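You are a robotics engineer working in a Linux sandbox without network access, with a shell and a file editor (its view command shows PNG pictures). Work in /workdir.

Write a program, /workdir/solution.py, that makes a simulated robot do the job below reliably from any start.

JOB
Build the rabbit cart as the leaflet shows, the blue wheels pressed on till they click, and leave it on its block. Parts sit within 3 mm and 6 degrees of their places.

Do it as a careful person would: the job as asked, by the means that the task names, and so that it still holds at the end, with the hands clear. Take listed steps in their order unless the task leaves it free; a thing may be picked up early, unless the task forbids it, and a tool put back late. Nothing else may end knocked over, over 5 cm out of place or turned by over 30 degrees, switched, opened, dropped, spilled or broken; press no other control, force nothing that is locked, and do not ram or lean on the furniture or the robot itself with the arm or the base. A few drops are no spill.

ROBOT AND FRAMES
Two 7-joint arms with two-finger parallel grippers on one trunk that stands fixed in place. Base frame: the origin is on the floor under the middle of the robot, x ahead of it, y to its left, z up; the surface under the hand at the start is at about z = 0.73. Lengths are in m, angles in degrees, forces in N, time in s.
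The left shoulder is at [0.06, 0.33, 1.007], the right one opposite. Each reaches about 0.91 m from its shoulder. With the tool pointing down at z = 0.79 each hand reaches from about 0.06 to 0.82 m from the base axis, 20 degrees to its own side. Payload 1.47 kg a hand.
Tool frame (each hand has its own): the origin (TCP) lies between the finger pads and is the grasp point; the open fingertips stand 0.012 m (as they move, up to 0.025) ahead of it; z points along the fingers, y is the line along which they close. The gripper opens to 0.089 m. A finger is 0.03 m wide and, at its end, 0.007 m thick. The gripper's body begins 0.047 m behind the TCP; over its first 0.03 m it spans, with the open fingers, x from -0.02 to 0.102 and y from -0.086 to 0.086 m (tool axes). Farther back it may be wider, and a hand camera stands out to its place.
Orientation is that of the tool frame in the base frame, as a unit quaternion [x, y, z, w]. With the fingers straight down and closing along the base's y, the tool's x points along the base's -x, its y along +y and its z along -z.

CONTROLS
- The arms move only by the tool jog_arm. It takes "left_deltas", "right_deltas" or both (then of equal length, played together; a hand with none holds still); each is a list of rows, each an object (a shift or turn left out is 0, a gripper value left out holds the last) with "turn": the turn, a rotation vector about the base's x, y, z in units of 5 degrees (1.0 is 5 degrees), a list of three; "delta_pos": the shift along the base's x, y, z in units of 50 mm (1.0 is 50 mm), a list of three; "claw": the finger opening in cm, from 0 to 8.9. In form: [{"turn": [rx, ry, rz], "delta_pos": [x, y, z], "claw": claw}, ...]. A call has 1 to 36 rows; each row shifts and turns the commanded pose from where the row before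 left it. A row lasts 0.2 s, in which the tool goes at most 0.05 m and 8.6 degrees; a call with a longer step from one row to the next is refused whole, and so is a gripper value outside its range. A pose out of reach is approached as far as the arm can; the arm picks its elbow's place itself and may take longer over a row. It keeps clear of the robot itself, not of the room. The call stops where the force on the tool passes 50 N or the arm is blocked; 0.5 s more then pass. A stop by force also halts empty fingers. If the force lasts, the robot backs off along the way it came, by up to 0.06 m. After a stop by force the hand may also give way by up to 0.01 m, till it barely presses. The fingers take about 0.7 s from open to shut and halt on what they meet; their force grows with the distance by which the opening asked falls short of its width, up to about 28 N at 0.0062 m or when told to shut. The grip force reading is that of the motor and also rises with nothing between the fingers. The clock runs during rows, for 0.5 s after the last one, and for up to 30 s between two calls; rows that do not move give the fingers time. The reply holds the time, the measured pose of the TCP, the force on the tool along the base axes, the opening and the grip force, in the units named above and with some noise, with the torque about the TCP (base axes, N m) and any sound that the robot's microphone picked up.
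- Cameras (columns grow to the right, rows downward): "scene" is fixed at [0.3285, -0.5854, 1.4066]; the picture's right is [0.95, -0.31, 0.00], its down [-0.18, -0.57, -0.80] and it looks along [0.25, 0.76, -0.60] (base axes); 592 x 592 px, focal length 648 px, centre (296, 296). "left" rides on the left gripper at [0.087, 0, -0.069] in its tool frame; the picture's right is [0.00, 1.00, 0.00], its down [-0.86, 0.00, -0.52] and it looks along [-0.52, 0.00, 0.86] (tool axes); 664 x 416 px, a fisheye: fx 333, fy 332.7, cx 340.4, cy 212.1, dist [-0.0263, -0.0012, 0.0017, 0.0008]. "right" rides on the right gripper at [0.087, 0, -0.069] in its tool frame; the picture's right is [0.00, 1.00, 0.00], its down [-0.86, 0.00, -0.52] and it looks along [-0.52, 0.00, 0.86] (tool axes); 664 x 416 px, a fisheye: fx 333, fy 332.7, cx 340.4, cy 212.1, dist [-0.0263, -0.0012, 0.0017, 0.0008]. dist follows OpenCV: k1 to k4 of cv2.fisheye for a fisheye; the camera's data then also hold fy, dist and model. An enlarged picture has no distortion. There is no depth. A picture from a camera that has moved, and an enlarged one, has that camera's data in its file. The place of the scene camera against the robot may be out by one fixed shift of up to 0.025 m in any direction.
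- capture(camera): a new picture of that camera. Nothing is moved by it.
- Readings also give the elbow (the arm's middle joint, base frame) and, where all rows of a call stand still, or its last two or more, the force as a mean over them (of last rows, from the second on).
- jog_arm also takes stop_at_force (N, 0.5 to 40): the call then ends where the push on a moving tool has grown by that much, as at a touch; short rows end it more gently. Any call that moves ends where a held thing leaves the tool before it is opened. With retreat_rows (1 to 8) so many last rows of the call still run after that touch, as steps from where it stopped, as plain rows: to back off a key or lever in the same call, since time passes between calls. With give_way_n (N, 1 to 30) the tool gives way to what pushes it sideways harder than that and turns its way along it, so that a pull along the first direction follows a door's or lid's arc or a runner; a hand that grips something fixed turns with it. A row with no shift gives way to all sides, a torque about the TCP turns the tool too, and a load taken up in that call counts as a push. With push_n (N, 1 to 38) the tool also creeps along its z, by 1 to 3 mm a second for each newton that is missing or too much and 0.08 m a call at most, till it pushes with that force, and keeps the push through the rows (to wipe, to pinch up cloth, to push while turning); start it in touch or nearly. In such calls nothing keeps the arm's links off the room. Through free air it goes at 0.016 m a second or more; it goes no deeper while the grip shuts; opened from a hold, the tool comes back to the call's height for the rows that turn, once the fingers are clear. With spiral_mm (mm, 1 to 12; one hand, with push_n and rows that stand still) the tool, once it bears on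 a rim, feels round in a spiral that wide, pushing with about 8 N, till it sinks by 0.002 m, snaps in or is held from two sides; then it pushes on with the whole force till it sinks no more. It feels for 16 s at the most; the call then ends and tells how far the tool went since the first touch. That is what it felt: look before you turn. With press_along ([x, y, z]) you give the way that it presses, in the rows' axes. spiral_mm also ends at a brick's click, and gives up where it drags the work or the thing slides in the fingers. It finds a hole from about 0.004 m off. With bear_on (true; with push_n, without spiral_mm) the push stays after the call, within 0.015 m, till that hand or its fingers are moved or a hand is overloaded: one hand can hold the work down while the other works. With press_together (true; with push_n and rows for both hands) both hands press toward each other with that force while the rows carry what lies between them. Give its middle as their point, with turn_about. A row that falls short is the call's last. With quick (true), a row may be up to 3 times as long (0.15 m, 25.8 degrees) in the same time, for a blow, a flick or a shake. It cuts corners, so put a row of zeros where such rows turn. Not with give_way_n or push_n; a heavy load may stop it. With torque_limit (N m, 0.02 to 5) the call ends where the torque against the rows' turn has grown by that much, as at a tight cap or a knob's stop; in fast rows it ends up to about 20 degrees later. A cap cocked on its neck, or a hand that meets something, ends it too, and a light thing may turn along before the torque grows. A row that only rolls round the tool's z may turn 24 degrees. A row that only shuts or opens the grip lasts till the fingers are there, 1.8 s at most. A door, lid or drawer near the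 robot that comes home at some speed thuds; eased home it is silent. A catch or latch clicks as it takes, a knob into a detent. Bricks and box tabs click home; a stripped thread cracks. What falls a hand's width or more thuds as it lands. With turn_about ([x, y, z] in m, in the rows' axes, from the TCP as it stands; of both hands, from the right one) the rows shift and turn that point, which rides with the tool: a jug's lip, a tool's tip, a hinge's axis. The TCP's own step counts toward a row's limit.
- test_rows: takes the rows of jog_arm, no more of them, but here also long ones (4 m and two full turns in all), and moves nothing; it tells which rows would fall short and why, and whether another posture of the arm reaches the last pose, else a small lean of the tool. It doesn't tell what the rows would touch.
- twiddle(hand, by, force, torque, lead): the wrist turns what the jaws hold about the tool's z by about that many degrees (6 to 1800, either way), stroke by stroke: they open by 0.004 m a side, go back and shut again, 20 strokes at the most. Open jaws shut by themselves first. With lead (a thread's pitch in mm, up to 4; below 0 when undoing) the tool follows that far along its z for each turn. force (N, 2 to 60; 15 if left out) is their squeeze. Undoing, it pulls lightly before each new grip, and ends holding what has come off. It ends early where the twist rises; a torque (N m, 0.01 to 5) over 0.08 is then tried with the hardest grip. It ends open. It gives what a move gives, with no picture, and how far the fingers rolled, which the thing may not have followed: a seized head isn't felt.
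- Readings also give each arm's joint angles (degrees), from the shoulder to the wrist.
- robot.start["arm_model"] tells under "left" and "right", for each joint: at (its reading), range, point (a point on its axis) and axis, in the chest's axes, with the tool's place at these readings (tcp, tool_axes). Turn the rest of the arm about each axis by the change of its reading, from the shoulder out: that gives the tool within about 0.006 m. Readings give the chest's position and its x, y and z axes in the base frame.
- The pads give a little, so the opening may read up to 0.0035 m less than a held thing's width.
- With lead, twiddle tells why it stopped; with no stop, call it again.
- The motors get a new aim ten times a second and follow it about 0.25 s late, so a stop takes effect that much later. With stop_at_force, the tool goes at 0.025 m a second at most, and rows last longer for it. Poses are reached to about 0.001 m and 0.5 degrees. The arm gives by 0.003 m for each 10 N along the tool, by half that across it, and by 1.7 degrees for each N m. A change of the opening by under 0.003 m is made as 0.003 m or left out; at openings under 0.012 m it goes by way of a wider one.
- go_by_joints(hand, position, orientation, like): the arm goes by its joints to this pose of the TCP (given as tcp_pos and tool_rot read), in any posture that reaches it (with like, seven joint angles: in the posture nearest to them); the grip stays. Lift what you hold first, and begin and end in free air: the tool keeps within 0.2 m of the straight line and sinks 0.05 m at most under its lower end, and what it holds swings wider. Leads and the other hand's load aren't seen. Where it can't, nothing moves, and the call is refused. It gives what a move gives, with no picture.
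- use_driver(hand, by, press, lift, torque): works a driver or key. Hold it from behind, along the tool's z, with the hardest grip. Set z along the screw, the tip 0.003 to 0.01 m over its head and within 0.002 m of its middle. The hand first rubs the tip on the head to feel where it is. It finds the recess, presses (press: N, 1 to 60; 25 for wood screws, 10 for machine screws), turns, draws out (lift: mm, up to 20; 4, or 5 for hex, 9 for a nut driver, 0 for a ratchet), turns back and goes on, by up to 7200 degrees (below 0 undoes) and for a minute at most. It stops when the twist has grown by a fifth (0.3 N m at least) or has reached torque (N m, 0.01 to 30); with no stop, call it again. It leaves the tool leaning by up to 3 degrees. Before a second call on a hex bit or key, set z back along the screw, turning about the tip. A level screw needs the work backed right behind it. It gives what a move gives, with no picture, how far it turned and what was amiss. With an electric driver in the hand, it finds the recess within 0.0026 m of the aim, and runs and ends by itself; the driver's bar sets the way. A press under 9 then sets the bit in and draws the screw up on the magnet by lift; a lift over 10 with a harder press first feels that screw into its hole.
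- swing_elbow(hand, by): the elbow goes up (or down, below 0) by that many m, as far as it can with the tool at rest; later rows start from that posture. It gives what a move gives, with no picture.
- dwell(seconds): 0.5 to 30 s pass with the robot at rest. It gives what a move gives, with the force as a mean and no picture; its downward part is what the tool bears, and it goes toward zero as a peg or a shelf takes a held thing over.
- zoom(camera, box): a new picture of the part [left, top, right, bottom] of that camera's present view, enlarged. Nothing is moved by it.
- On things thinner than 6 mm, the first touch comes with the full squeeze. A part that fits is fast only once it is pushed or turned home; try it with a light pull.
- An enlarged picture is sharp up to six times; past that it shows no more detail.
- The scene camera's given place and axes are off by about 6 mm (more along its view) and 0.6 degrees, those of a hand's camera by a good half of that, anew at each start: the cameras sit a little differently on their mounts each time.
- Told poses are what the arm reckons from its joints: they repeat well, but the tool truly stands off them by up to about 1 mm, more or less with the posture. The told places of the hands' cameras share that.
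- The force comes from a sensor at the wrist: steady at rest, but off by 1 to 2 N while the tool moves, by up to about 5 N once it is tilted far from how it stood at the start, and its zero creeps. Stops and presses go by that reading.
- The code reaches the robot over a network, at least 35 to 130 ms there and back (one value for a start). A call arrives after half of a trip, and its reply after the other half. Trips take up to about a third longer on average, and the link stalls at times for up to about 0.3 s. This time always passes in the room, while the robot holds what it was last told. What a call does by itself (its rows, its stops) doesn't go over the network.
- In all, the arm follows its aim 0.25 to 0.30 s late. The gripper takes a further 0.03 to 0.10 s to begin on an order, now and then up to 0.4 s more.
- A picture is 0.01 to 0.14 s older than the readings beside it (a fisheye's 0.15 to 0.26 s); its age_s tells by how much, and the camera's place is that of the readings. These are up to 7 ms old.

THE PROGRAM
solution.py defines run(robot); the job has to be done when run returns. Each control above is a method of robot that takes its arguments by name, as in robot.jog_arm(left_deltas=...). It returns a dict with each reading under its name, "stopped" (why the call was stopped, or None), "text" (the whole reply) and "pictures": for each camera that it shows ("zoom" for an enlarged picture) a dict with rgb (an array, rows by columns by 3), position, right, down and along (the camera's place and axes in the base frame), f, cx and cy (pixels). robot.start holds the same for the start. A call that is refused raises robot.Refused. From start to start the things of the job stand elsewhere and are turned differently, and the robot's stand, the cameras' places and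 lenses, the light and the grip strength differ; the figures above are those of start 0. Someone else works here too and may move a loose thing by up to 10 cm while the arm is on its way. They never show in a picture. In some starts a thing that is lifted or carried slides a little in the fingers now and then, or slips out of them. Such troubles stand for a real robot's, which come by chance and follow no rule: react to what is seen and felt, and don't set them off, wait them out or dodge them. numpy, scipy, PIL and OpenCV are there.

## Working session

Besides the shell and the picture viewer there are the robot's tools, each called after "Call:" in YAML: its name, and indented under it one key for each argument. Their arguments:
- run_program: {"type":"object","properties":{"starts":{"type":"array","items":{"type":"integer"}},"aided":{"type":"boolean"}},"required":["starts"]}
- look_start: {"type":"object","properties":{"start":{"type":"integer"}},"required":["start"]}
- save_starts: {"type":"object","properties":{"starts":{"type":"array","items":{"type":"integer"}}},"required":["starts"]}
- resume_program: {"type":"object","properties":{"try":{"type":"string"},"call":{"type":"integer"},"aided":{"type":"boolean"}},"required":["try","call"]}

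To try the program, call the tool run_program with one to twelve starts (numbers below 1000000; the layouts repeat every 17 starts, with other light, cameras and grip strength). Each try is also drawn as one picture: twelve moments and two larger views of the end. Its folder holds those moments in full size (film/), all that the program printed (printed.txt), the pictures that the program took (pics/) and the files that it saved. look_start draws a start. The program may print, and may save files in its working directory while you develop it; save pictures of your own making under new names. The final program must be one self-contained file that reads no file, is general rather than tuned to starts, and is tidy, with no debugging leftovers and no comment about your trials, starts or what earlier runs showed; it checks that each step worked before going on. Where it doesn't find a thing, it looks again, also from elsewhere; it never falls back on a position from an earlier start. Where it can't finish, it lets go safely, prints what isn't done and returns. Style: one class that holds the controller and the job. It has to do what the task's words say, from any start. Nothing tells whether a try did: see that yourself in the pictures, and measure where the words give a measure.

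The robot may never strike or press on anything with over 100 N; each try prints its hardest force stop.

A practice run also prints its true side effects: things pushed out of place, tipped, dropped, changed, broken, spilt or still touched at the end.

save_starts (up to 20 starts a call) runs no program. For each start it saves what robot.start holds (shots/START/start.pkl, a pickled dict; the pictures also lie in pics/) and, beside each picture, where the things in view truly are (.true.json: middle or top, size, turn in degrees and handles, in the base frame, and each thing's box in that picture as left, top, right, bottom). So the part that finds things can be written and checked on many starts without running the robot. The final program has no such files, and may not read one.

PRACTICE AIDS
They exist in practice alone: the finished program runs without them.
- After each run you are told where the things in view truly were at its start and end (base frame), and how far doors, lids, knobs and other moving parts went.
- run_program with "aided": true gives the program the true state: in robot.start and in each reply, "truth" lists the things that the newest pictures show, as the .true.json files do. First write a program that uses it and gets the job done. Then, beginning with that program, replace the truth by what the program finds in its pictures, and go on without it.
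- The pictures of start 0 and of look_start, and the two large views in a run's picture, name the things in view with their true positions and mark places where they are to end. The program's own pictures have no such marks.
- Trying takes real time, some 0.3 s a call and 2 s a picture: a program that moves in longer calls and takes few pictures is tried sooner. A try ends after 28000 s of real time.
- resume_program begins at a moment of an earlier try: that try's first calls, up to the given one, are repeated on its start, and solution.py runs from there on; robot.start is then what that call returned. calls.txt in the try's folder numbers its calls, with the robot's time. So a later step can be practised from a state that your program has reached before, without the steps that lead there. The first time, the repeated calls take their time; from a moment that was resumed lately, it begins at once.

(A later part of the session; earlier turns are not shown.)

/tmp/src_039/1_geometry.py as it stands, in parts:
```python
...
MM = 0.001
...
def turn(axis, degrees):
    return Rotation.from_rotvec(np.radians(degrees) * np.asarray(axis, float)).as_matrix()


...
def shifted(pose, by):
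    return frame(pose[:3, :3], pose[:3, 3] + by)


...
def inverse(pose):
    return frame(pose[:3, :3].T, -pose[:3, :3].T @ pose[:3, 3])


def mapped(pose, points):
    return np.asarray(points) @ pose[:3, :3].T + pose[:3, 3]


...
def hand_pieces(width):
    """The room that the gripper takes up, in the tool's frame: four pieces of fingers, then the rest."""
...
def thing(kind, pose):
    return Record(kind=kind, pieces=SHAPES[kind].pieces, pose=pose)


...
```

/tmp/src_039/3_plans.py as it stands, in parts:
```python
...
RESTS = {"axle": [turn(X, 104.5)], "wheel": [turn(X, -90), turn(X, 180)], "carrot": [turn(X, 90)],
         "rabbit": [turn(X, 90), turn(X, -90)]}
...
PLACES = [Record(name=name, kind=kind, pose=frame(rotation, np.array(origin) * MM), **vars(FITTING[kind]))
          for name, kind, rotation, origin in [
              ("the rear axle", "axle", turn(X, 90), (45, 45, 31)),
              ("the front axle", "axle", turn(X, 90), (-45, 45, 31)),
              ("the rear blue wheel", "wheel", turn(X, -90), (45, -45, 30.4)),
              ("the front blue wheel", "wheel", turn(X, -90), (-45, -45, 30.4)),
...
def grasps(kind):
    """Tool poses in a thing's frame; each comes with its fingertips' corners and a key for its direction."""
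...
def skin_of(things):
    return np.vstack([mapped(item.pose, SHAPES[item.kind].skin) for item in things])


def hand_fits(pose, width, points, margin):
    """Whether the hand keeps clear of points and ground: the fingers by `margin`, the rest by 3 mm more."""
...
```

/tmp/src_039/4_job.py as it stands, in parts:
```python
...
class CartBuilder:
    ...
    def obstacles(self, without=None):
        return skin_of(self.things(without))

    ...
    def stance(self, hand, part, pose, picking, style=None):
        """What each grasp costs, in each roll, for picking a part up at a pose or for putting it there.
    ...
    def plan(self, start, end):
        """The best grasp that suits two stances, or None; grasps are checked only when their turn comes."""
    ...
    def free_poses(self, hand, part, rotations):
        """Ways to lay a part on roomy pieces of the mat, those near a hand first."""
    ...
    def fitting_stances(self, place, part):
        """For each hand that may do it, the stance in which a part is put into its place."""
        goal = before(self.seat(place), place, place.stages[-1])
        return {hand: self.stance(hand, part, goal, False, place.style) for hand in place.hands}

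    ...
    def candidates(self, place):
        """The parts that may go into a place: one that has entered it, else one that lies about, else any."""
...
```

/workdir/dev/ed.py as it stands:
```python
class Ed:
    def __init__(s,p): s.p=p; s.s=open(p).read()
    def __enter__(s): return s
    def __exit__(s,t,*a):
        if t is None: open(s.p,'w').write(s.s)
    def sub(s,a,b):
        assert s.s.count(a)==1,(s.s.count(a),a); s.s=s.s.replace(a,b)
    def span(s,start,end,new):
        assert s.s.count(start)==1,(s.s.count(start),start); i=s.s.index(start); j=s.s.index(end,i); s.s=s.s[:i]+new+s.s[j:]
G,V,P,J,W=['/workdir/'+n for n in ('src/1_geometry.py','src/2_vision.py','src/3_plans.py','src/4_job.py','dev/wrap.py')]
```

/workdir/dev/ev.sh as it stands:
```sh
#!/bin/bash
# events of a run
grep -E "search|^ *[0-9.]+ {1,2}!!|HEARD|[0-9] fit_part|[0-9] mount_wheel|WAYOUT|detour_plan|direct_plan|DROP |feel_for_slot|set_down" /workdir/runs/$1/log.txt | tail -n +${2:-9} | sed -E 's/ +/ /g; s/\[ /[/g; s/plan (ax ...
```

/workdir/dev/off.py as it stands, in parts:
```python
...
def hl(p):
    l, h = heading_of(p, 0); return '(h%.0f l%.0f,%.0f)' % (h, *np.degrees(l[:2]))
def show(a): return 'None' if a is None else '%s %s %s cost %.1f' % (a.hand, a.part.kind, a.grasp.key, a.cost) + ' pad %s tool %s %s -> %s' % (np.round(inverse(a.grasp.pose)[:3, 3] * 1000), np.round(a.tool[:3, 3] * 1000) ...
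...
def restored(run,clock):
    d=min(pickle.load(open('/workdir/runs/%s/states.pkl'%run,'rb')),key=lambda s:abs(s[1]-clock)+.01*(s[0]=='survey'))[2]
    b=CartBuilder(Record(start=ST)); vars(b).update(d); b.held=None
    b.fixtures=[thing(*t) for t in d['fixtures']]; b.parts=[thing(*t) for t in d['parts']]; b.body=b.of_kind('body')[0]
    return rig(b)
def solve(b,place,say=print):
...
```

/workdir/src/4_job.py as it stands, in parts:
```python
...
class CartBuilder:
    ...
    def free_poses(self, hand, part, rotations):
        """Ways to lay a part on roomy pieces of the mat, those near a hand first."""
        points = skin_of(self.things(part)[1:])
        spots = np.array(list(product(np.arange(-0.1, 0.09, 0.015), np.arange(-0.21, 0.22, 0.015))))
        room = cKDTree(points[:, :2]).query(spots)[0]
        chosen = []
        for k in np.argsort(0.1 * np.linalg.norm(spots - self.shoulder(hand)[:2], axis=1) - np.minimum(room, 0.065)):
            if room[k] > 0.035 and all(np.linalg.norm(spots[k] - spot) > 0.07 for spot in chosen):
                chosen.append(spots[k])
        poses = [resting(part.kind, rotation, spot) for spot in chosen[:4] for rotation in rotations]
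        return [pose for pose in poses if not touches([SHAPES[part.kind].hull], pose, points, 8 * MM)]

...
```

```bash
cd /workdir; dev/ev.sh 039_start5 9 | cut -c1-190 | sed -n 8,62p
```

```text
 179.1 fit_part the front axle
 179.1 =direct_plan left plan axle (0, 1, 310) cost 1.3 pad [9.5 0. 17.7] tool [-104.8 267.8 33.4] (h-90 l-40,0) -> (h-91 l-40,0) goal axle [1.9 48.5 31. ] z[-0.5 -57.3 -0.1] x
 218.5 mount_wheel the rear blue wheel
 218.5 =direct_plan right plan wheel (0, 1, 300) cost 1.9 pad [9.5 0. 17.7] tool [-104.9 -78. 36.3] (h89 l30,-0) -> (h90 l30,-0) goal wheel [93.3 -46.1 30.7] z[0.1 57.3 0.1] x
 245.7 DROP wheel 1 11
 249.0 !! mount_wheel the wheel slipped out of the fingers
 275.2 search wheel wheel [-57.1 -98.1 6. ] z[-0.4 -0. 57.3] x
 275.2 mount_wheel the rear blue wheel
 275.2 =direct_plan None None goal None
 275.2 =detour_plan right plan wheel (0, 1, 180) cost 1.1 pad [-9.5 0. 17.7] tool [-47.9 -96.4 23.8] (h10 l0,-0) -> (h-70 l0,-0) goal wheel [-10. -150. 6.2] z[-0.4 -0. 57.3] x
 309.3 set_down [-10. -150. 6.2](h-132 l-20,178)
 334.2 =direct_plan None None goal None
 334.2 =detour_plan right plan wheel (0, 1, 180) cost 1.2 pad [-9.5 0. 17.7] tool [-4. -142.3 23.6] (h50 l0,-0) -> (h-70 l0,-0) goal wheel [50. -105. 6.1] z[-0.2 -0.3 57.3] x
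 359.3 set_down [50. -105. 6.1](h38 l-141,112)
 383.0 =direct_plan None None goal None
 383.0 =detour_plan right plan wheel (0, 1, 180) cost 1.1 pad [-9.5 0. 17.7] tool [48.4 -96.5 23.3] (h100 l1,0) -> (h-70 l1,0) goal wheel [-10. -150. 6.2] z[0.1 -0.5 57.3] x
 408.5 set_down [-10. -150. 6.2](h-105 l-177,-30)
 433.8 =direct_plan None None goal None
 433.8 =detour_plan right plan wheel (0, 1, 180) cost 1.2 pad [-9.5 0. 17.7] tool [-9.7 -141.1 23.5] (h90 l0,0) -> (h-70 l0,0) goal wheel [50. -105. 6.1] z[0. -0.3 57.3] x
 457.9 set_down [50. -105. 6.1](h51 l-180,-8)
 482.7 !! mount_wheel the wheel lies where it cannot be gripped
 497.4 mount_wheel the rear blue wheel
 497.4 =direct_plan None None goal None
 497.4 =detour_plan right plan wheel (0, 1, 180) cost 1.1 pad [-9.5 0. 17.7] tool [48.7 -96.2 23.6] (h100 l1,0) -> (h-70 l1,0) goal wheel [-10. -150. 6.3] z[0.1 -0.6 57.3] x
 525.0 set_down [-10. -150. 6.3](h-128 l-175,-41)
 550.4 =direct_plan None None goal None
 550.4 =detour_plan right plan wheel (0, 1, 180) cost 1.2 pad [-9.5 0. 17.7] tool [-7.8 -141.4 23.6] (h80 l0,-0) -> (h-70 l0,-0) goal wheel [50. -105. 6.1] z[-0. -0.3 57.3] x
 577.4 set_down [50. -105. 6.1](h1 l-178,22)
 601.9 =direct_plan None None goal None
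 601.9 =detour_plan right plan wheel (0, 1, 180) cost 1.1 pad [-9.5 0. 17.7] tool [52.9 -95.4 23.5] (h70 l0,-0) -> (h-70 l0,-0) goal wheel [-10. -150. 6.1] z[-0.1 -0.3 57.3] x
 628.0 set_down [-10. -150. 6.1](h118 l-164,73)
 652.2 =direct_plan None None goal None
 652.2 =detour_plan right plan wheel (0, 1, 180) cost 1.2 pad [-9.5 0. 17.7] tool [-9.2 -140.4 23.4] (h90 l1,0) -> (h-70 l1,0) goal wheel [50. -105. 6.2] z[0. -0.5 57.3] x
 677.6 set_down [50. -105. 6.2](h-47 l-179,-12)
 703.3 !! mount_wheel the wheel lies where it cannot be gripped
 718.0 mount_wheel the rear blue wheel
 718.0 =direct_plan None None goal None
 718.0 =detour_plan right plan wheel (0, 1, 180) cost 1.1 pad [-9.5 0. 17.7] tool [50.5 -95.9 23.5] (h90 l1,0) -> (h-70 l1,0) goal wheel [-10. -150. 6.4] z[0. -0.9 57.3] x
 744.2 set_down [-10. -150. 6.4](h105 l-179,-0)
 769.4 =direct_plan None None goal None
 769.4 =detour_plan right plan wheel (0, 1, 180) cost 1.2 pad [-9.5 0. 17.7] tool [-11.4 -141.1 23.5] (h100 l0,0) -> (h-70 l0,0) goal wheel [50. -105. 6.2] z[0.1 -0.4 57.3] x
 794.4 set_down [50. -105. 6.2](h-81 l-178,-20)
 819.5 =direct_plan None None goal None
 819.5 =detour_plan right plan wheel (0, 1, 180) cost 1.1 pad [-9.5 0. 17.7] tool [53.3 -115.4 23.3] (h-70 l0,0) -> (h-70 l0,0) goal wheel [-10. -150. 6.1] z[0.1 -0.3 57.3] x
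 852.9 set_down [-10. -150. 6.1](h114 l-170,-59)
 873.7 =direct_plan None None goal None
 873.7 =detour_plan right plan wheel (0, 1, 180) cost 1.2 pad [-9.5 0. 17.7] tool [-10.8 -140.2 23.4] (h100 l0,0) -> (h-70 l0,0) goal wheel [50. -105. 6.2] z[0.1 -0.4 57.3] x
 901.6 set_down [50. -105. 6.2](h92 l-178,-25)
 927.6 !! mount_wheel the wheel lies where it cannot be gripped
 942.4 fit_part the rabbit
 942.4 =direct_plan right plan rabbit (0, -1, 200) cost 0.3 pad [-17.7 0. 57.5] tool [-107.9 -194.8 59.8] (h-0 l0,-20) -> (h-0 l0,-20) goal rabbit [18.4 -0.2 49.8] z[-0. -0. 57.3] x[57.3 -0.
 965.9 DROP rabbit 1 15
 970.0 !! fit_part the rabbit slipped out of the fingers
1000.0 search rabbit rabbit [-102.5 -199.4 20.2] z[1.2 -56.2 -11.3] x[56.9 2.4 -6.1]
1000.0 fit_part the rabbit
```

```bash
cd /workdir; cat dev/off.py; cat dev/sv.py | head -30; cat /tmp/t.py
```

```text
exec(open('/workdir/dev/vt.py').read())
import importlib.util
def hl(p):
    l, h = heading_of(p, 0); return '(h%.0f l%.0f,%.0f)' % (h, *np.degrees(l[:2]))
def show(a): return 'None' if a is None else '%s %s %s cost %.1f' % (a.hand, a.part.kind, a.grasp.key, a.cost) + ' pad %s tool %s %s -> %s' % (np.round(inverse(a.grasp.pose)[:3, 3] * 1000), np.round(a.tool[:3, 3] * 1000), hl(a.tool), hl(a.last)) + ' goal %s z%s' % (np.round(a.goal[:3,3]*1000), np.round(a.goal[:3,2],1))
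ST=pickle.load(open('/workdir/shots/0/start.pkl','rb'))
def rig(b):
    b.nreach=0
    def reaches(hand,pose): b.nreach+=1; return True
    b.reaches=reaches; return b
def mock(B=(.66,.05),stage=0):
    b=CartBuilder(Record(start=ST)); T,F=layout()
    for t in T:
        if t.kind in('axle','wheel'): t.pose[2,3]=.0255
    b.parts=T; b.fixtures+=F[1:]; b.body=T[0]; b.block=T[0].pose.copy()
    b.to_board={h:frame(origin=-np.array([B[0]-.045,B[1],.75])) for h in HANDS}
    for k,place in zip((1,2,4,3,None,5,7,6),PLACES[:stage]):
        if k: T[k].pose=b.body.pose@place.pose
    return rig(b)
def restored(run,clock):
    d=min(pickle.load(open('/workdir/runs/%s/states.pkl'%run,'rb')),key=lambda s:abs(s[1]-clock)+.01*(s[0]=='survey'))[2]
    b=CartBuilder(Record(start=ST)); vars(b).update(d); b.held=None
    b.fixtures=[thing(*t) for t in d['fixtures']]; b.parts=[thing(*t) for t in d['parts']]; b.body=b.of_kind('body')[0]
    return rig(b)
def solve(b,place,say=print):
    parts=b.candidates(place)
    for k in range(4):
        t0=time.time(); b.nreach=0; p=b.direct_plan(place,parts); direct=p is not None
        p=p or next(filter(None,(b.detour_plan(place,q) for q in parts)),None)
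        out=None if p is None else np.round(1000*way_out(p.part,b.things(p.part),p.tool,p.grasp.width))
        say('  ','direct' if direct else 'detour',show(p),'out',out,'%.1fs'%(time.time()-t0),b.nreach)
        if p is None: return None
        if direct: return p
        p.part.pose=p.goal
if __name__=='__main__':
  for B in ((.66,.05),(.76,0),(.56,-.1)):
    b=mock(B); print(B)
    for place in PLACES:
        if place.kind=='body': continue
        p=solve(b,place); p.part.pose=b.body.pose@place.pose
"""sv.py run n n n ... : draws logged views with the known things' outlines"""
exec(open('/workdir/dev/vt.py').read())
import glob
def views(run):
    return pickle.load(open(glob.glob(f'/workdir/runs/{run}*/views.pkl')[0],'rb'))
def mkview(d):
    rgb=cv2.imdecode(d['jpg'],1); v=make_view(dict(rgb=rgb,f=d['f'],cx=d['middle'][0]+.5,cy=d['middle'][1]+.5),d['camera'],d['cast']); v.raw=rgb
    v.hands=[Record(pieces=hand_pieces(round(w)),pose=p) for w,p in d['hands']]; v.things=[thing(k,p) for k,p in d['things']]; return v
if __name__=='__main__':
    D=views(sys.argv[1]); ims=[]
    for n in sys.argv[2:]:
        raw=n.endswith('r'); n=int(n.rstrip('r')); v=mkview(D[n])
        after=[thing(k,p) for k,p in D[min(n+1,len(D)-1) if n>=0 else n]['things']]
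        im=v.raw.copy() if raw else draw(v,[t for t in v.things if t.kind in MARKS],v.things)
        cv2.putText(im,str(n),(5,25),0,.8,(255,255,0),2); ims.append(im)
    mosaic(ims,min(3,len(ims)) if len(ims)<7 else 4,size=None if len(ims)<3 else 560 if len(ims)<7 else 440)
__name__='x'
exec(open('/workdir/dev/off.py').read())
for run in ('034_start35','033_start16','033_start3','033_start7','033_start13','033_start19','033_start11'):
    S=pickle.load(open(f'/workdir/runs/{run}/states.pkl','rb')); seen=set()
    for (n0,c0,_),(name,clock,d) in zip(S[1:],S[2:]):
        if n0!='survey' or name=='survey': continue
        b=restored(run,clock)
        for place in b.undone():
            if place.kind=='body': continue
            try: parts=b.candidates(place)
            except RuntimeError as e: print(e); break
            key=tuple(np.round(parts[0].pose[:2,3]*50))
            if key in seen: continue
            holders=[i.pose[:2,3] for i in b.fixtures if i.kind==place.kind+' holder']
            if len(parts)>1 or (min(np.linalg.norm(parts[0].pose[:2,3]-h) for h in holders)<.002 and abs(parts[0].pose[2,2]-(place.kind in('rabbit','carrot')))<.1): continue
            seen.add(key)
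            print(run,clock,place.name,[(np.round(p.pose[:3,3]*1000),np.round(p.pose[:3,2],2),np.round(p.pose[2,1],2)) for p in parts]); solve(b,place); break
```

```bash
cd /workdir; cat > /tmp/a.py <<'E'
__name__='x'
exec(open('/workdir/dev/off.py').read())
b=restored('039_start5',275.2); place=PLACES[2]
part=b.candidates(place)[0]; print(part.pose.round(4))
solve(b,place)
b=restored('039_start5',275.2); part=b.candidates(place)[0]
end=b.fitting_stances(place,part)['right']
st=b.stance('right',part,part.pose,True)
rests=[turn(Z, yaw) @ rest for rest in RESTS[part.kind] for yaw in (0, 90, 180, 270)]
for pose in b.free_poses('right',part,rests)[:8]:
    mid=b.stance('right',part,pose,False); mid2=b.stance('right',part,pose,True,place.style)
    print((pose[:3,3]*1000).round(),pose[:3,2].round(1),(st.costs.min(1)+mid.costs.min(1)).min(),(mid2.costs.min(1)+end.costs.min(1)).min(), show(b.plan(st,mid)), '|', show(b.plan(mid2,end)))
E
python /tmp/a.py; grep -c unreachable runs/039_start5/log.txt; awk '$1==275.2' runs/039_start5/log.txt | grep unreach | head -20
```

```text
[[ 0.81  0.58 -0.01 -0.06]
 [-0.58  0.81 -0.   -0.1 ]
 [ 0.01  0.    1.    0.01]
 [ 0.    0.    0.    1.  ]]
   detour right wheel (0, 1, 180) cost 1.1 pad [-9.  0. 18.] tool [-48. -96.  24.] (h10 l0,-0) -> (h-70 l0,-0) goal [ -10. -150.    6.] z[-0. -0.  1.] out [0. 0. 0.] 9.1s 16
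   detour right wheel (0, 1, 180) cost 1.2 pad [-9.  0. 18.] tool [  -1. -148.   24.] (h10 l0,-0) -> (h-70 l0,-0) goal [  50. -105.    6.] z[-0. -0.  1.] out [0. 0. 0.] 10.3s 28
   detour right wheel (0, 1, 180) cost 1.1 pad [ 9.  0. 18.] tool [  44. -112.   24.] (h50 l0,-0) -> (h-70 l0,-0) goal [ -10. -150.    6.] z[-0. -0.  1.] out [0. 0. 0.] 8.6s 22
   detour right wheel (0, 1, 180) cost 1.2 pad [-9.  0. 18.] tool [  -1. -148.   24.] (h10 l0,-0) -> (h-70 l0,-0) goal [  50. -105.    6.] z[-0. -0.  1.] out [0. 0. 0.] 10.0s 28
[ -10. -150.   26.] [0. 1. 0.] 3.1604025449150157 0.16489810832734522 None | right wheel (0, 1, 300) cost 1.9 pad [ 9.  0. 18.] tool [ -10. -167.   37.] (h90 l30,0) -> (h90 l30,-0) goal [ 93. -46.  30.] z[ 0.  1. -0.]
[ -10. -150.   26.] [-1.  0.  0.] 4.676357558261083 4.799299287328938 None | right wheel (0, 1, 290) cost 5.6 pad [ 9.  0. 18.] tool [   5. -150.   39.] (h-180 l0,20) -> (h90 l20,-0) goal [ 93. -46.  30.] z[ 0.  1. -0.]
[ -10. -150.   26.] [-0. -1.  0.] 6.543387888961352 1.9344134675065798 None | right wheel (0, 1, 300) cost 3.3 pad [ 9.  0. 18.] tool [ -10. -133.   37.] (h-90 l-30,0) -> (h90 l30,-0) goal [ 93. -46.  30.] z[ 0.  1. -0.]
[ -10. -150.   26.] [ 1. -0.  0.] inf 0.46488663838252475 None | right wheel (0, 1, 300) cost 2.2 pad [ 9.  0. 18.] tool [ -27. -150.   37.] (h0 l-0,-30) -> (h90 l30,-0) goal [ 93. -46.  30.] z[ 0.  1. -0.]
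[ -10. -150.    6.] [ 0. -0. -1.] inf 3.2982285935604265 None | right wheel (0, 1, 320) cost 6.0 pad [12.  0. 19.] tool [ -11. -147.   28.] (h110 l-38,-14) -> (h90 l50,-0) goal [ 93. -46.  30.] z[ 0.  1. -0.]
[ -10. -150.    6.] [ 0. -0. -1.] inf 3.298228593560427 None | right wheel (0, 1, 320) cost 6.0 pad [12.  0. 19.] tool [ -11. -147.   28.] (h110 l-38,-14) -> (h90 l50,-0) goal [ 93. -46.  30.] z[ 0.  1. -0.]
[ -10. -150.    6.] [ 0.  0. -1.] inf 3.2982285935604265 None | right wheel (0, 1, 320) cost 6.0 pad [12.  0. 19.] tool [ -11. -147.   28.] (h110 l-38,-14) -> (h90 l50,-0) goal [ 93. -46.  30.] z[ 0.  1. -0.]
[ -10. -150.    6.] [-0.  0. -1.] inf 3.298228593560427 None | right wheel (0, 1, 320) cost 6.0 pad [12.  0. 19.] tool [ -11. -147.   28.] (h110 l-38,-14) -> (h90 l50,-0) goal [ 93. -46.  30.] z[ 0.  1. -0.]
7
```

```bash
cd /workdir; cat > /tmp/a.py <<'E'
__name__='x'
exec(open('/workdir/dev/off.py').read())
b=restored('039_start5',497.4); place=PLACES[2]
part=b.candidates(place)[0]
st=b.stance('right',part,part.pose,True)
rests=[turn(Z, yaw) @ rest for rest in RESTS[part.kind] for yaw in (0, 90, 180, 270)]
pose=b.free_poses('right',part,rests)[0]
mid=b.stance('right',part,pose,False); others=b.obstacles(part)
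tot=st.costs.min(1)+mid.costs.min(1); G=grasps('wheel')
for g in np.argsort(tot)[:24]:
    if tot[g]>45: break
    out=[]
    for s in (st,mid):
        r=s.costs[g].argmin(); tool=s.turns[r]@G[g].pose; own=skin_of([thing('wheel',s.pose)]); op=G[g].opening if s.picking else G[g].width+8
        corners=mapped(tool,np.vstack([p.corners for p in hand_pieces(round(G[g].width))[:4]])); rest=mapped(tool,np.vstack([p.corners for p in hand_pieces(round(op))[4:]]))
        out+=[hl(tool),''.join('.X'[not hand_fits(shifted(tool,l*Z),op,own,.8*MM)] for l in (0,.008,.016,.028,.04,.06)),''.join('.X'[not hand_fits(shifted(tool,l*Z),op,others,.8*MM)] for l in (0,.008,.016,.028,.04,.06)),hand_fits(tool,G[g].width,others,.5*MM),hand_fits(tool,G[g].width+3,own,0),'zmin %.1f %.1f'%(corners[:,2].min()*1000,rest[:,2].min()*1000)]
    print(G[g].key,(inverse(G[g].pose)[:3,3]*1000).round(1),'%.1f'%tot[g],*out)
E
python /tmp/a.py
```

```text
(0, 1, 220) [-9.5  0.  17.7] 4.1 (h-60 l-34,-20) X..... XXXX.. False False zmin -1.7 30.6 (h85 l-50,-7) XX.... XXXXXX False False zmin -1.4 -8.4
(0, 1, 230) [-9.5  0.  17.7] 5.0 (h-80 l-49,-9) X..... XXXXX. False False zmin -1.7 25.8 (h86 l-40,-8) ...... XXXXXX False True zmin 1.0 13.8
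(0, 1, 140) [ 9.5  0.  17.7] 5.0 (h120 l-34,-20) X..... XXXXXX False False zmin -1.7 9.4 (h-95 l-50,-7) X..... XXXXX. False False zmin -1.4 22.5
(0, 1, 230) [-12.    0.   19.2] 5.1 (h-40 l-32,-38) ...... XXXXX. False True zmin 1.0 28.4 (h86 l-40,-8) ...... XXXXXX False True zmin 0.6 13.4
(0, 1, 130) [ 9.5  0.  17.7] 5.7 (h100 l-49,-9) XX.... XXXXXX False False zmin -1.7 -10.7 (h-94 l-40,-8) ...... XXX... False True zmin 1.0 29.6
(0, 1, 240) [-12.    0.   19.2] 5.8 (h-40 l-38,-46) ...... XXXXXX False True zmin 1.1 17.7 (h85 l-31,-18) X..... XXXXX. False False zmin -0.7 27.9
(0, 1, 130) [12.   0.  19.2] 6.1 (h-70 l48,17) XX.... XXXX.. False False zmin 1.2 -10.2 (h-94 l-40,-8) ...... XXX... False True zmin 0.6 29.1
(0, 1, 220) [-12.    0.   19.2] 6.1 (h-60 l-34,-20) ...... XXXX.. False True zmin 1.1 33.4 (h85 l-50,-7) XX.... XXXXXX False False zmin -2.3 -9.4
(0, 1, 210) [-9.5  0.  17.7] 6.3 (h100 l30,5) ...... ...... False False zmin -1.3 34.5 (h90 l-60,-0) XXXX.. XXXXXX False False zmin 2.2 -28.3
(0, 1, 250) [-12.    0.   19.2] 6.6 (h-30 l-35,-60) X..... XXXXXX False False zmin 1.4 -1.6 (h90 l-20,-0) ...... XXX... False True zmin 13.5 51.3
(0, 1, 120) [12.   0.  19.2] 6.7 (h140 l-38,-46) XXXX.. XXXXXX False False zmin 1.1 -28.0 (h-93 l-30,-9) ...... X..... False True zmin 4.1 36.4
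(0, 1, 150) [ 9.5  0.  17.7] 7.0 (h100 l-29,-5) ...... XXXXX. False False zmin -1.3 29.7 (h-90 l-60,-0) ...... XXXXXX False True zmin 2.2 17.7
(0, 1, 140) [12.   0.  19.2] 7.1 (h120 l-34,-20) ...... XXXXXX False True zmin 1.1 12.2 (h-95 l-50,-7) X..... XXXXX. False False zmin -2.3 21.5
(0, 1, 110) [12.   0.  19.2] 7.5 (h-70 l66,24) XXXXX. XXXXXX False False zmin 1.6 -54.5 (h-90 l-20,-0) ...... ...... True True zmin 13.5 51.3
(1, 1, 220) [-9.5  0.  17.7] 8.1 (h-60 l-34,-20) X..... XXXX.. False False zmin -1.7 29.5 (h85 l-50,-7) XX.... XXXXXX False False zmin -1.4 -8.4
(0, 1, 210) [-12.    0.   19.2] 8.4 (h100 l30,5) ...... ...... True True zmin 1.3 37.1 (h90 l-60,-0) XXXX.. XXXXXX False False zmin 0.7 -29.7
(1, 1, 230) [-9.5  0.  17.7] 9.0 (h-80 l-49,-9) X..... XXXXX. False False zmin -1.7 24.9 (h86 l-40,-8) ...... XXXXXX False True zmin 1.0 13.8
(1, 1, 140) [ 9.5  0.  17.7] 9.0 (h120 l-34,-20) X..... XXXXXX False False zmin -1.7 9.4 (h-95 l-50,-7) X..... XXXXX. False False zmin -1.4 22.5
(1, 1, 230) [-12.    0.   19.2] 9.1 (h-40 l-32,-38) ...... XXXXX. False True zmin 1.0 27.4 (h86 l-40,-8) ...... XXXXXX False True zmin 0.6 13.4
(0, 1, 150) [12.   0.  19.2] 9.1 (h100 l-29,-5) ...... XXXXX. False True zmin 1.3 32.2 (h-90 l-60,-0) ...... XXXXXX False True zmin 0.7 16.3
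(1, 1, 130) [ 9.5  0.  17.7] 9.7 (h100 l-49,-9) XX.... XXXXXX False False zmin -1.7 -10.7 (h-94 l-40,-8) ...... XXX... False True zmin 1.0 29.6
(1, 1, 240) [-12.    0.   19.2] 9.8 (h-40 l-38,-46) ...... XXXXXX False True zmin 1.1 17.7 (h85 l-31,-18) X..... XXXXX. False False zmin -0.7 27.9
(0, 1, 200) [ 1.   0.  19.7] 9.9 (h-70 l-18,-7) X..... X..... False False zmin -2.3 36.6 (h76 l-71,-9) XXXXX. XXXXXX False False zmin 1.4 -44.1
(0, 1, 200) [-1.   0.  19.7] 9.9 (h100 l20,4) X..... X..... False False zmin -1.9 36.8 (h76 l-71,-9) XXXXX. XXXXXX False False zmin -0.4 -45.8
```

```bash
cd /workdir; echo S5; dev/ev.sh 039_start5 9 | cut -c1-200 | sed -n 61,100p; echo S4;  dev/ev.sh 039_start4 9 | cut -c1-200 | awk '/fit_part the rabbit/{f=1} f' | head -24; echo S2;  dev/ev.sh 039_start2 9 | cut -c1-200 | awk '/fit_part the rabbit/{f=1} f' | head -42
```

```text
S5
1000.0 search rabbit rabbit [-102.5 -199.4 20.2] z[1.2 -56.2 -11.3] x[56.9 2.4 -6.1]
1000.0 fit_part the rabbit
1000.0 =direct_plan None None goal None
1000.0 =detour_plan right plan rabbit (2, 1, 90) cost 10.6 pad [0. 0. 23.5] tool [-99.9 -203.9 43. ] (h92 l11,7) -> (h-90 l0,-0) goal rabbit [-9.1 88.6 2.6] z[0. 57.3 0. ] x[-57.3 0. 0. ]
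1038.4 set_down [-9.1 88.6 2.6](h-180 l90,-0)
1072.3 =direct_plan left plan rabbit (1, 1, 130) cost 15.5 pad [47.7 21.5 76. ] tool [-3.2 176.3 30.4] (h-78 l-39,-9) -> (h94 l-50,7) goal rabbit [18.3 -0.3 49.9] z[-0. 0. 57.3] x[57.3 -0.1 0. ]
1115.5 feel_for_slot the rabbit
1135.3 !! fit_part the rabbit slipped out of the fingers
1162.7 search rabbit rabbit [8. -140.2 6.8] z[12.4 55.6 5.7] x[-54.1 13.4 -13.4]
1162.7 fit_part the rabbit
1162.7 =direct_plan None None goal None
1162.7 =detour_plan left plan rabbit (4, -1, 270) cost 10.9 pad [-39. 14.4 20.3] tool [15.2 -101.7 31.3] (h52 l3,-15) -> (h65 l0,0) goal rabbit [65.9 88.6 2.6] z[0. 57.3 0. ] x[-57.3 0. 0. ]
1211.2 !! fit_part the fingers did not close on the rabbit as planned
1237.2 search rabbit rabbit [-0.1 -131.3 13.9] z[11.4 55.8 -6.3] x[-54.9 9.7 -13.3]
1237.2 fit_part the rabbit
1237.2 =direct_plan None None goal None
1237.2 =detour_plan left plan rabbit (8, -1, 100) cost 11.1 pad [25.3 18.9 24.4] tool [6.2 -95.3 29.9] (h-75 l-18,-15) -> (h27 l5,-9) goal rabbit [36.4 135.9 2.6] z[-57.3 0. 0. ] x[-0. -57.3 0. ]
1278.4 set_down [36.4 135.9 2.6](h-90 l0,90)
1280.3 !! set_down the rabbit slipped out of the fingers
1280.3 !! fit_part the rabbit slipped out of the fingers
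1303.3 search rabbit rabbit [9.6 -71.4 0.8] z[-7.7 16.7 54.2] x[-52.4 -23.3 -0.3]
1303.3 fit_part the first carrot
1303.3 =direct_plan right plan carrot (0, 1, 210) cost 0.3 pad [-24. 0. 52.8] tool [57.3 -244.6 57.6] (h60 l26,-15) -> (h60 l26,-15) goal carrot [87.2 14.8 47.8] z[-0. 0.1 57.3] x
1330.6 DROP carrot 3 7
1333.3 !! fit_part the carrot slipped out of the fingers
1355.7 search carrot None
1396.8 fit_part the first carrot
1396.8 =direct_plan right plan carrot (0, 1, 210) cost 0.3 pad [-24. 0. 52.8] tool [-17.7 -244.7 57.2] (h60 l27,-15) -> (h60 l26,-15) goal carrot [87.2 14.8 47.8] z[0. 0.1 57.3] x
1415.2 HEARD thud
1449.8 fit_part the second carrot
1449.8 !! fit_part no carrot is in sight
1475.3 search carrot None
1517.2 search carrot carrot [-53.4 -314.2 -20.4] z[-0. 0.2 57.3] x
1517.2 fit_part the second carrot
1517.2 =direct_plan right plan carrot (0, 1, 210) cost 1.6 pad [-23. 0. 58.8] tool [-58.2 -322.2 42. ] (h60 l26,-15) -> (h60 l26,-15) goal carrot [87.3 -15.2 47.9] z[-0. 0.1 57.3] x
S4
 531.5 fit_part the rabbit
 531.5 =direct_plan right plan rabbit (0, -1, 200) cost 0.3 pad [-17.7 0. 57.5] tool [-107.9 -194.8 59.8] (h-0 l0,-20) -> (h0 l0,-20) goal rabbit [15.4 0.3 50. ] z[0. -0.1 57.3] x[57.3 0.2 -0. ]
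 553.8 DROP rabbit 10 15
 558.5 !! fit_part the rabbit slipped out of the fingers
 588.7 search rabbit rabbit [-28.1 -50.1 20. ] z[-53.4 17.3 11.5] x[10.9 -3.7 56.1]
 588.7 fit_part the rabbit
 588.7 =direct_plan None None goal None
 588.7 =detour_plan left plan rabbit (0, -1, 100) cost 0.1 pad [43.3 0. 22.3] tool [-68.7 -37. 43.5] (h-18 l1,1) -> (h-18 l1,1) goal rabbit [18.1 196.1 20.1] z[-53.4 17.3 11.5] x[10.9 -3.7 56.1]
 618.5 set_down [18.1 196.1 20.1](h162 l31,97)
 642.4 =direct_plan None None goal None
 642.4 =detour_plan left plan rabbit (0, -1, 100) cost 0.2 pad [43.3 0. 22.3] tool [-22.4 209.4 45.4] (h-19 l0,0) -> (h-19 l0,0) goal rabbit [33.1 120.5 20.7] z[-53.4 17.9 10.5] x[9.9 -3.5 56.3]
 666.9 set_down [33.1 120.5 20.7](h162 l32,95)
 684.9 =direct_plan None None goal None
 684.9 =detour_plan left plan rabbit (0, -1, 100) cost 0.2 pad [43.3 0. 22.3] tool [-7.5 134.2 46.1] (h-19 l1,0) -> (h-19 l1,0) goal rabbit [18.1 195.3 20.9] z[-53.3 18.2 10.4] x[9.6 -3.8 56.3]
 707.8 set_down [18.1 195.3 20.9](h162 l32,95)
 725.8 =direct_plan None None goal None
 725.8 =detour_plan left plan rabbit (0, -1, 100) cost 0.2 pad [43.3 0. 22.3] tool [-21.4 209.8 47.9] (h-19 l-0,-0) -> (h-19 l-0,-0) goal rabbit [33. 119.8 21.5] z[-53.2 18.8 9.8] x[9.3 -2.9 56.5]
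 748.7 set_down [33. 119.8 21.5](h160 l33,94)
 766.5 !! fit_part the rabbit lies where it cannot be gripped
 781.1 fit_part the rabbit
 781.1 =direct_plan None None goal None
 781.1 =detour_plan left plan rabbit (0, -1, 100) cost 0.2 pad [43.3 0. 22.3] tool [-11.4 135.9 43.3] (h-21 l1,1) -> (h-21 l1,1) goal rabbit [17.4 194. 20.1] z[-52.5 19.8 11.5] x[10.7 -4.4 56.1]
 805.3 set_down [17.4 194. 20.1](h160 l36,95)
 823.3 =direct_plan None None goal None
S2
 577.0 fit_part the rabbit
 577.0 =direct_plan right plan rabbit (0, -1, 200) cost 0.3 pad [-17.7 0. 57.5] tool [-107.9 -194.8 60. ] (h-0 l0,-20) -> (h-0 l-0,-20) goal rabbit [16. 0.5 49.9] z[-0. -0.1 57.3] x[57.3 -0.5 0. ]
 598.2 DROP rabbit 4 15
 602.5 !! fit_part the rabbit slipped out of the fingers
 633.9 search rabbit rabbit [-96. -204.4 19.9] z[-2.2 -56. -12.1] x[56.9 -0.9 -6.2]
 633.9 fit_part the rabbit
 633.9 =direct_plan None None goal None
 633.9 =detour_plan right plan rabbit (1, 1, 110) cost 13.5 pad [61.1 21.5 52.4] tool [-104.6 -286.5 31.9] (h97 l32,9) -> (h10 l3,-20) goal rabbit [36.4 135.9 2.6] z[-57.3 0. 0. ] x[-0. -57.3 0. ]
 675.9 !! fit_part the fingers did not close on the rabbit as planned
 695.5 search rabbit rabbit [-109.7 -217.8 6.3] z[-3.3 -57.2 -1.5] x[57. -3.1 -5.1]
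 695.5 fit_part the rabbit
 695.5 =direct_plan None None goal None
 695.5 =detour_plan right plan rabbit (1, 1, 120) cost 12.0 pad [55.9 21.5 64.4] tool [-119.7 -301.1 32.5] (h95 l32,8) -> (h10 l5,-30) goal rabbit [36.4 135.9 2.6] z[-57.3 0. 0. ] x[-0. -57.3 0. ]
 734.6 !! fit_part the fingers did not close on the rabbit as planned
 754.6 fit_part the rabbit
 754.6 =direct_plan None None goal None
 754.6 =detour_plan right plan rabbit (7, -1, 120) cost 11.9 pad [7.8 33.6 32.6] tool [-118.9 -257.5 30.1] (h121 l27,21) -> (h44 l21,-22) goal rabbit [36.4 135.9 2.6] z[-57.3 0. 0. ] x[-0. -57.3 0. ]
 790.5 !! fit_part the fingers did not close on the rabbit as planned
 813.0 search rabbit rabbit [-133.2 -244. 16. ] z[-7.2 -56.8 -0.6] x[53.1 -6.5 -20.5]
 813.0 fit_part the first carrot
 813.0 =direct_plan right plan carrot (0, 1, 210) cost 1.0 pad [-24. 0. 52.8] tool [57.4 -244.5 57.6] (h60 l26,-15) -> (h50 l23,-19) goal carrot [84.2 15. 47.8] z[0. 0. 57.3] x
 860.0 fit_part the second carrot
 860.0 =direct_plan right plan carrot (0, 1, 220) cost 1.4 pad [-30.3 0. 48.4] tool [-18.9 -246.7 56. ] (h60 l35,-20) -> (h70 l38,-14) goal carrot [83.9 -14.9 47.9] z[0.1 -0. 57.3] x
 878.9 DROP carrot 5 14
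 882.9 !! fit_part the carrot slipped out of the fingers
 911.5 search carrot carrot [26.1 -148.3 8.3] z[54.5 17.6 1.8] x
 911.5 fit_part the second carrot
 911.5 =direct_plan None None goal None
 911.5 =detour_plan right plan carrot (0, 1, 290) cost 1.7 pad [-50.8 0. 5.2] tool [69.2 -134.4 31.9] (h18 l7,-21) -> (h-90 l-20,-0) goal carrot [-10. -113. 9.1] z[0. -57.3 0. ] x
 946.0 set_down [-10. -113. 9.1](h0 l-90,0)
 972.4 =direct_plan right plan carrot (1, 1, 220) cost 7.5 pad [-34.2 0. 72.2] tool [-9.8 -190.3 30. ] (h-90 l50,0) -> (h60 l35,-20) goal carrot [83.9 -15. 47.7] z[0. -0. 57.3] x
 996.4 !! fit_part the carrot slipped out of the fingers
1025.0 search carrot carrot [101.8 -207.8 8.1] z[-3.6 57.2 1.8] x
1025.0 fit_part the second carrot
1025.0 =direct_plan None None goal None
1025.0 =detour_plan None None goal None
1025.0 !! fit_part the carrot lies where it cannot be gripped
1049.7 search rabbit rabbit [-132.5 -244.3 17.9] z[-11.6 -54.6 -12.8] x[54.2 -7.5 -16.9]
1049.7 fit_part the second carrot
1049.7 =direct_plan None None goal None
1049.7 =detour_plan None None goal None
1049.7 !! fit_part the carrot lies where it cannot be gripped
```

```bash
cd /workdir; for d in runs/02[0-3]_* runs/034_* runs/038_*; do n=$(grep -c "slipped" $d/printed.txt); if [ $n != 0 ]; then echo "$d: $(grep slipped $d/printed.txt | tr '\n' ' ')"; grep -B4 -m1 "slipped" $d/log.txt | cut -c1-150; fi; done; ls -d runs/02[0-3]_* runs/034_* runs/038_* | wc -l
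```

```text
runs/022_start10: Mishap: the carrot slipped out of the fingers. 
 672.6   =settle e [ 0.   0.5 -0. ] [ 0.  -0.1  0. ] F [-0.4  0.1  0.2]  0.0s
 673.9   =claw right 0 17.6 0.0s
 673.9  insert the second carrot ('left', 'right')
 673.9   lift
 677.2    !! travel the carrot slipped out of the fingers
runs/034_start35: Mishap: the rabbit slipped out of the fingers. 
 355.6   =settle e [ 0.3  0.2 -0.3] [0.2 0.2 0.1] F [-0.3  0.5 -0.4]  0.0s
 357.0   =claw right 0 4.8 0.0s
 357.0  insert the rabbit ('left', 'right')
 357.0   lift
 361.8    !! travel the rabbit slipped out of the fingers
38
```

```bash
cd /workdir; grep -n "look#" runs/039_start2/log.txt | awk '$2>=630 && $2<=815' | cut -c1-60 | tr '\n' ';' | sed -E 's/ +/ /g; s/located \[[^]]*\]?//g' | cut -c1-1500; echo; awk '$1>=633 && $1<=676' runs/039_start2/log.txt | grep -v unreach | cut -c1-200 | tail -14
```

```text
697: 630.0 look#97 right f314 ;733: 664.5 look#98 right f576 ;748: 681.6 look#99 left f316 ;749: 684.2 look#100 left f314 ;752: 689.2 look#101 right f314 ;753: 691.9 look#102 right f314 ;789: 725.5 look#103 right f602 ;803: 740.4 look#104 left f314 ;804: 743.0 look#105 left f316 ;807: 748.0 look#106 right f313 ;808: 750.7 look#107 right f316 ;839: 779.9 look#108 right f591 ;854: 798.9 look#109 left f315 ;855: 801.5 look#110 left f315 ;858: 806.5 look#111 right f316 ;859: 809.1 look#112 right f317 ;

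 664.5    =travel right [-104.6 -286.5   76.9](h97 l32,9) e [ 0.7 -0.4  0.5] [-0.3  0.2  0.2] F [-0.6  0.1 -0.9]  0.0s
 664.5    look#98 right f576 located [ 0.3 -0.6  0.1]
 664.5    fit rabbit agree 0.81/442 d [-0.2  0.3 -0.8] [-0.3 -2.4 -0.5]
 669.5    =feel True e [-0.5 -0.7  0.5] [ 0.3 -0.  -0.3] F [-0.7 -0.1 -1. ]  0.0s
 673.3    =settle e [0.4 0.3 0.1] [ 0.3 -0.  -0.3] F [-0.8 -0.1 -1. ]  0.0s
 674.6     stopped: stopped in row 2 (right hand): the held thing left the tool; the commanded pose is now the
 674.6    =claw right 0 0.0 0.0s
 675.9    =claw right 31.62144999773445 31.9 0.0s
 675.9    !! pick the fingers did not close on the rabbit as planned
 675.9   !! choose the fingers did not close on the rabbit as planned
 675.9  !! fit_part the fingers did not close on the rabbit as planned
 675.9 make_safe
 675.9  park left
 675.9  park right
```

```bash
cd /workdir; python dev/sv.py 039_start2 98 103 108; awk '$1>=725 && $1<=791' runs/039_start2/log.txt | grep -E "fit rabbit|=claw|stopped|=feel|=settle" | cut -c1-160 | head -24
```

```text
 725.5    fit rabbit agree 0.81/401 d [-0.3 -0.2 -3.1] [-3.1 -1.4  0.1]
 730.5    =feel True e [ 0.7 -0.1 -0.1] [ 0.1  0.2 -0.2] F [-0.6  0.1 -0.6]  0.0s
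 731.7    =settle e [-0.2 -0.6  0.1] [ 0.1  0.2 -0.2] F [-0.4 -0.1 -0.8]  0.0s
 733.2    =claw right 0 0.0 0.0s
 734.6    =claw right 31.62144999773445 31.9 0.0s
 739.1   =claw right 14 14.1 0.0s
 754.6  fit rabbit agree 0.57/349 d [ 4.8 -1.7  0.1] [-0.6 -0.1 -7.4]
 754.6  fit rabbit agree 0.60/348 d [ 5.6 -1.7  2.1] [ 2.1  1.5 -8.9]
 776.8    =claw right 68.62759428318402 68.9 0.0s
 779.9    fit rabbit agree 0.79/385 d [-0.2 -0.  -1.1] [-0.5 -3.3 -0.2]
 785.0    =feel True e [-0.3  0.1 -0.9] [-0.2 -0.2 -0.2] F [-0.5  0.1 -0.5]  0.0s
 786.3    =settle e [-0.3  0.1  0.2] [-0.2 -0.2 -0.2] F [-0.4  0.2 -0.7]  0.0s
 788.4    =claw right 0 0.0 0.0s
 790.5    =claw right 68.62759428318402 68.0 0.0s
```

View /workdir/pics/m1.png

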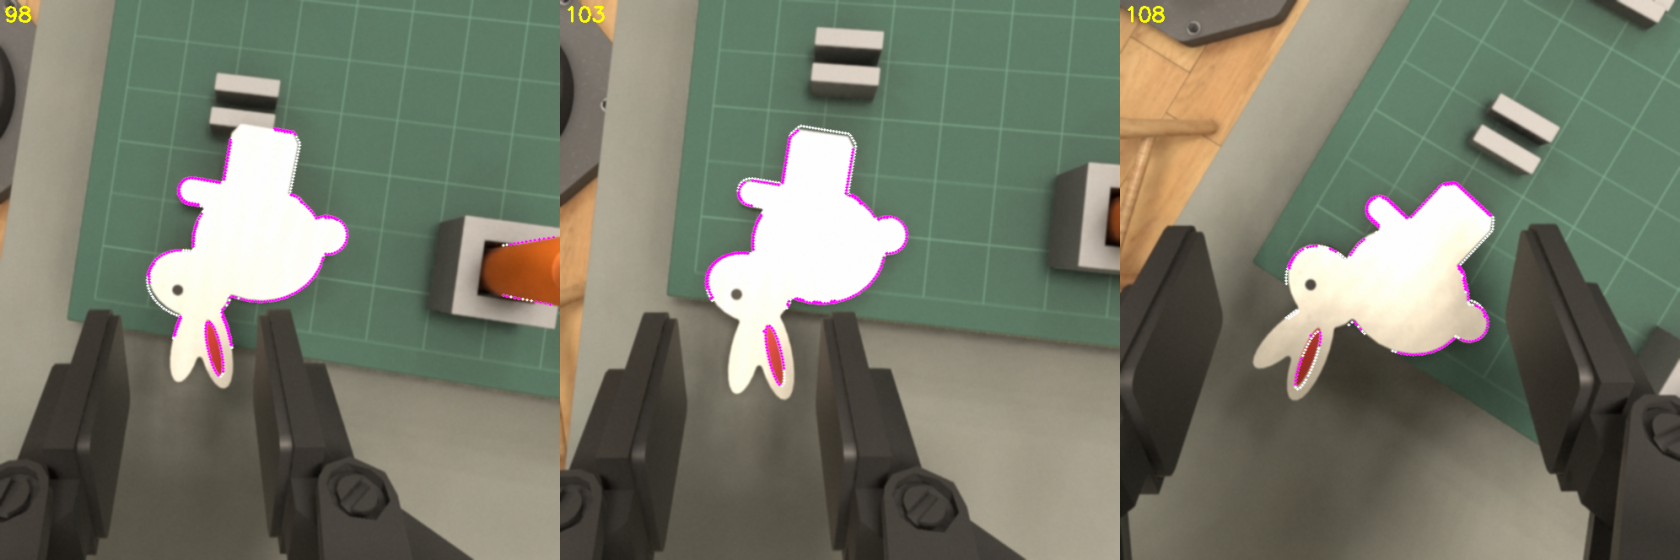

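```bash
cd /workdir; cat dev/rnd.py; cat > /tmp/a.py <<'E'
__name__='x'
exec(open('/workdir/dev/off.py').read())
b=restored('039_start4',781.1); place=PLACES[5]
part=b.candidates(place)[0]; G=grasps('rabbit')
for hand,end in b.fitting_stances(place,part).items():
    st=b.stance(hand,part,part.pose,True,place.style)
    print(hand,'pick',sorted({G[g].key for g in np.flatnonzero(np.isfinite(st.costs.min(1))) if G[g].key[0]==0}))
    print(hand,'put',sorted({G[g].key for g in np.flatnonzero(np.isfinite(end.costs.min(1))) if G[g].key[0]==0}))
    print(show(b.plan(st,end)))
b=restored('039_start2',1049.7); place=PLACES[7]
part=b.candidates(place)[0]; print(part.pose[:3,3]); solve(b,place)
E
python /tmp/a.py | sed 's/(0, //g; s/), /;/g'; awk '$1==1049.7' runs/039_start2/log.txt | grep unreach | awk '{print $NF, $(NF-1)}' | sed 's/.*(h/h/; s/ .*(/ /' | tr '\n' ' ' | cut -c1-900
```

```text
__name__='x'
exec(open('/workdir/dev/off.py').read())
kinds=sys.argv[1].split(','); N=int(sys.argv[2]); rng=np.random.default_rng(int(sys.argv[3]))
LAY=[(.66,.05),(.66,-.1),(.76,0),(.71,.05),(.66,0),(.56,-.05),(.56,-.1),(.61,0),(.61,.05)]
R={'axle':[turn(X,104.5)]*3+[np.eye(3)],'wheel':[turn(X,-90),turn(X,-90),np.eye(3),turn(X,180)],'carrot':[turn(X,90)],'rabbit':[turn(X,90),turn(X,-90)]}
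for kind in kinds:
  ok=0
  for n in range(N):
    stage=rng.choice([i for i,p in enumerate(PLACES) if p.kind==kind]); B=LAY[rng.integers(len(LAY))]; b=mock(B,stage); place=PLACES[stage]
    part=b.parts[(1,2,4,3,None,5,7,6)[stage]]; a=middle(part); z=mapped(before(b.seat(place),place,place.stages[0]),SHAPES[kind].centre)
    while True:
        spot=a+(z-a)*rng.random()+rng.normal(0,.025,3); rot=turn(Z,rng.normal(0,35) if kind in('axle','wheel') else rng.random()*360)@R[kind][rng.integers(len(R[kind]))]
        part.pose=resting(kind,rot,spot); sk=skin_of([part])
        if abs(sk[:,0]).max()<.16 and abs(sk[:,1]).max()<.28 and not any(touches(i.pieces,i.pose,sk,0) for i in b.things(part)[1:]): break
    p0=part.pose; out=[]; t0=time.time(); b.candidates=lambda pl:[part]
    r=solve(b,place,lambda *a:out.append(' '.join(map(str,a)))); ok+=r is not None
    print(kind,B,stage,np.round(p0[:3,3]*1000),np.round(p0[:3,2],1),'ny %.0f'%p0[2,1],'OK' if r else 'FAIL',len(out),' | '.join(' '.join(o.split()[:8]).replace(kind,'') for o in out),'%.0fs'%(time.time()-t0),flush=True)
  print(kind,ok,'/',N)
left pick [-1, 80;-1, 90;-1, 100;-1, 110;-1, 120;-1, 130;-1, 140;-1, 150;-1, 160;-1, 170)]
left put [-1, 180;-1, 190;-1, 200;-1, 210;-1, 220;-1, 230;-1, 240;-1, 250;1, 110;1, 120;1, 130;1, 140)]
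None
right pick []
right put [-1, 190;-1, 200;-1, 210;-1, 220;-1, 230;-1, 240;-1, 250;1, 110;1, 120;1, 130;1, 140;1, 150;1, 160;1, 170)]
None
[ 0.1  -0.21  0.01]
   detour None out None 5.9s 0
```

```bash
cd /workdir; (python dev/rnd.py wheel 24 1 > /tmp/w1.txt &  python dev/rnd.py carrot,axle 16 1 > /tmp/c1.txt; wait); grep -hE "FAIL| / " /tmp/w1.txt /tmp/c1.txt | cut -c1-150; grep -c "OK 1" /tmp/w1.txt
```

```text
wheel (0.66, 0) 2 [  1. -64.   6.] [0. 0. 1.] ny 0 FAIL 4 detour right  (0, 1, 180) cost 1.1 | detour right  (0, 1, 180) cost 1.2 | detour right  (0, 
wheel 23 / 24
carrot (0.76, 0) 7 [ 61. -79.   9.] [-1.   0.1  0. ] ny 1 FAIL 1 detour None out None 4.7s 0 5s
carrot 15 / 16
axle 16 / 16
15
```

```bash
cd /workdir; sed -e "s/'wheel':\[turn(X,-90),turn(X,-90),np.eye(3),turn(X,180)\]/'wheel':[np.eye(3)]/" dev/rnd.py > /tmp/rnd_up.py; grep -n "src\|solution" dev/vt.py | head -3; python /tmp/rnd_up.py wheel 14 2 > /tmp/w1.txt & 
sleep 3; python - <<'E'
exec(open('/workdir/dev/ed.py').read())
with Ed(J) as e:
    e.sub("spot) > 0.07 for spot in chosen","spot) > 0.04 for spot in chosen")
    e.sub("chosen[:4]","chosen[:8]")
E
python /tmp/rnd_up.py wheel 14 2 > /tmp/w2.txt; wait; paste <(cut -c1-62 /tmp/w1.txt) <(awk '{print $NF}' /tmp/w1.txt) <(grep -oE "(OK|FAIL) [0-9]|wheel [0-9]+ / .*" /tmp/w2.txt) <(awk '{print $NF}' /tmp/w2.txt)
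```

```text
2:exec(''.join(open(f'/workdir/src/{n}').read() for n in ('1_geometry.py','2_vision.py','3_plans.py','4_job.py')))
wheel (0.76, 0) 3 [-19. -69.   6.] [0. 0. 1.] ny 0 OK 3 detour	22s	OK 2	16s
wheel (0.66, 0) 3 [ -1. -97.   6.] [0. 0. 1.] ny 0 OK 2 detour	13s	OK 2	15s
wheel (0.56, -0.1) 3 [-11. -64.   6.] [0. 0. 1.] ny 0 OK 2 det	17s	OK 2	25s
wheel (0.61, 0) 2 [-13. -58.   6.] [0. 0. 1.] ny 0 OK 2 detour	18s	OK 2	25s
wheel (0.56, -0.1) 2 [-45. -75.   6.] [0. 0. 1.] ny 0 OK 2 det	13s	OK 2	19s
wheel (0.56, -0.1) 3 [-53. -36.   6.] [0. 0. 1.] ny 0 OK 2 det	12s	OK 2	20s
wheel (0.56, -0.05) 3 [-32. -89.   6.] [0. 0. 1.] ny 0 OK 2 de	9s	OK 2	14s
wheel (0.56, -0.05) 3 [-24. -65.   6.] [0. 0. 1.] ny 0 OK 2 de	11s	OK 2	15s
wheel (0.56, -0.05) 2 [  13. -125.    6.] [0. 0. 1.] ny 0 OK 2	8s	OK 2	17s
wheel (0.66, 0) 3 [-22. -83.   6.] [0. 0. 1.] ny 0 OK 2 detour	8s	OK 2	16s
wheel (0.66, 0) 3 [-47. -58.   6.] [0. 0. 1.] ny 0 OK 2 detour	11s	OK 2	13s
wheel (0.66, -0.1) 3 [-57. -21.   6.] [0. 0. 1.] ny 0 OK 2 det	11s	OK 2	12s
wheel (0.56, -0.1) 2 [ 34. -92.   6.] [0. 0. 1.] ny 0 OK 2 det	9s	OK 2	13s
wheel (0.66, 0) 3 [ -1. -87.   6.] [0. 0. 1.] ny 0 OK 2 detour	9s	OK 2	13s
wheel 14 / 14	14	wheel 14 / 14	14
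```

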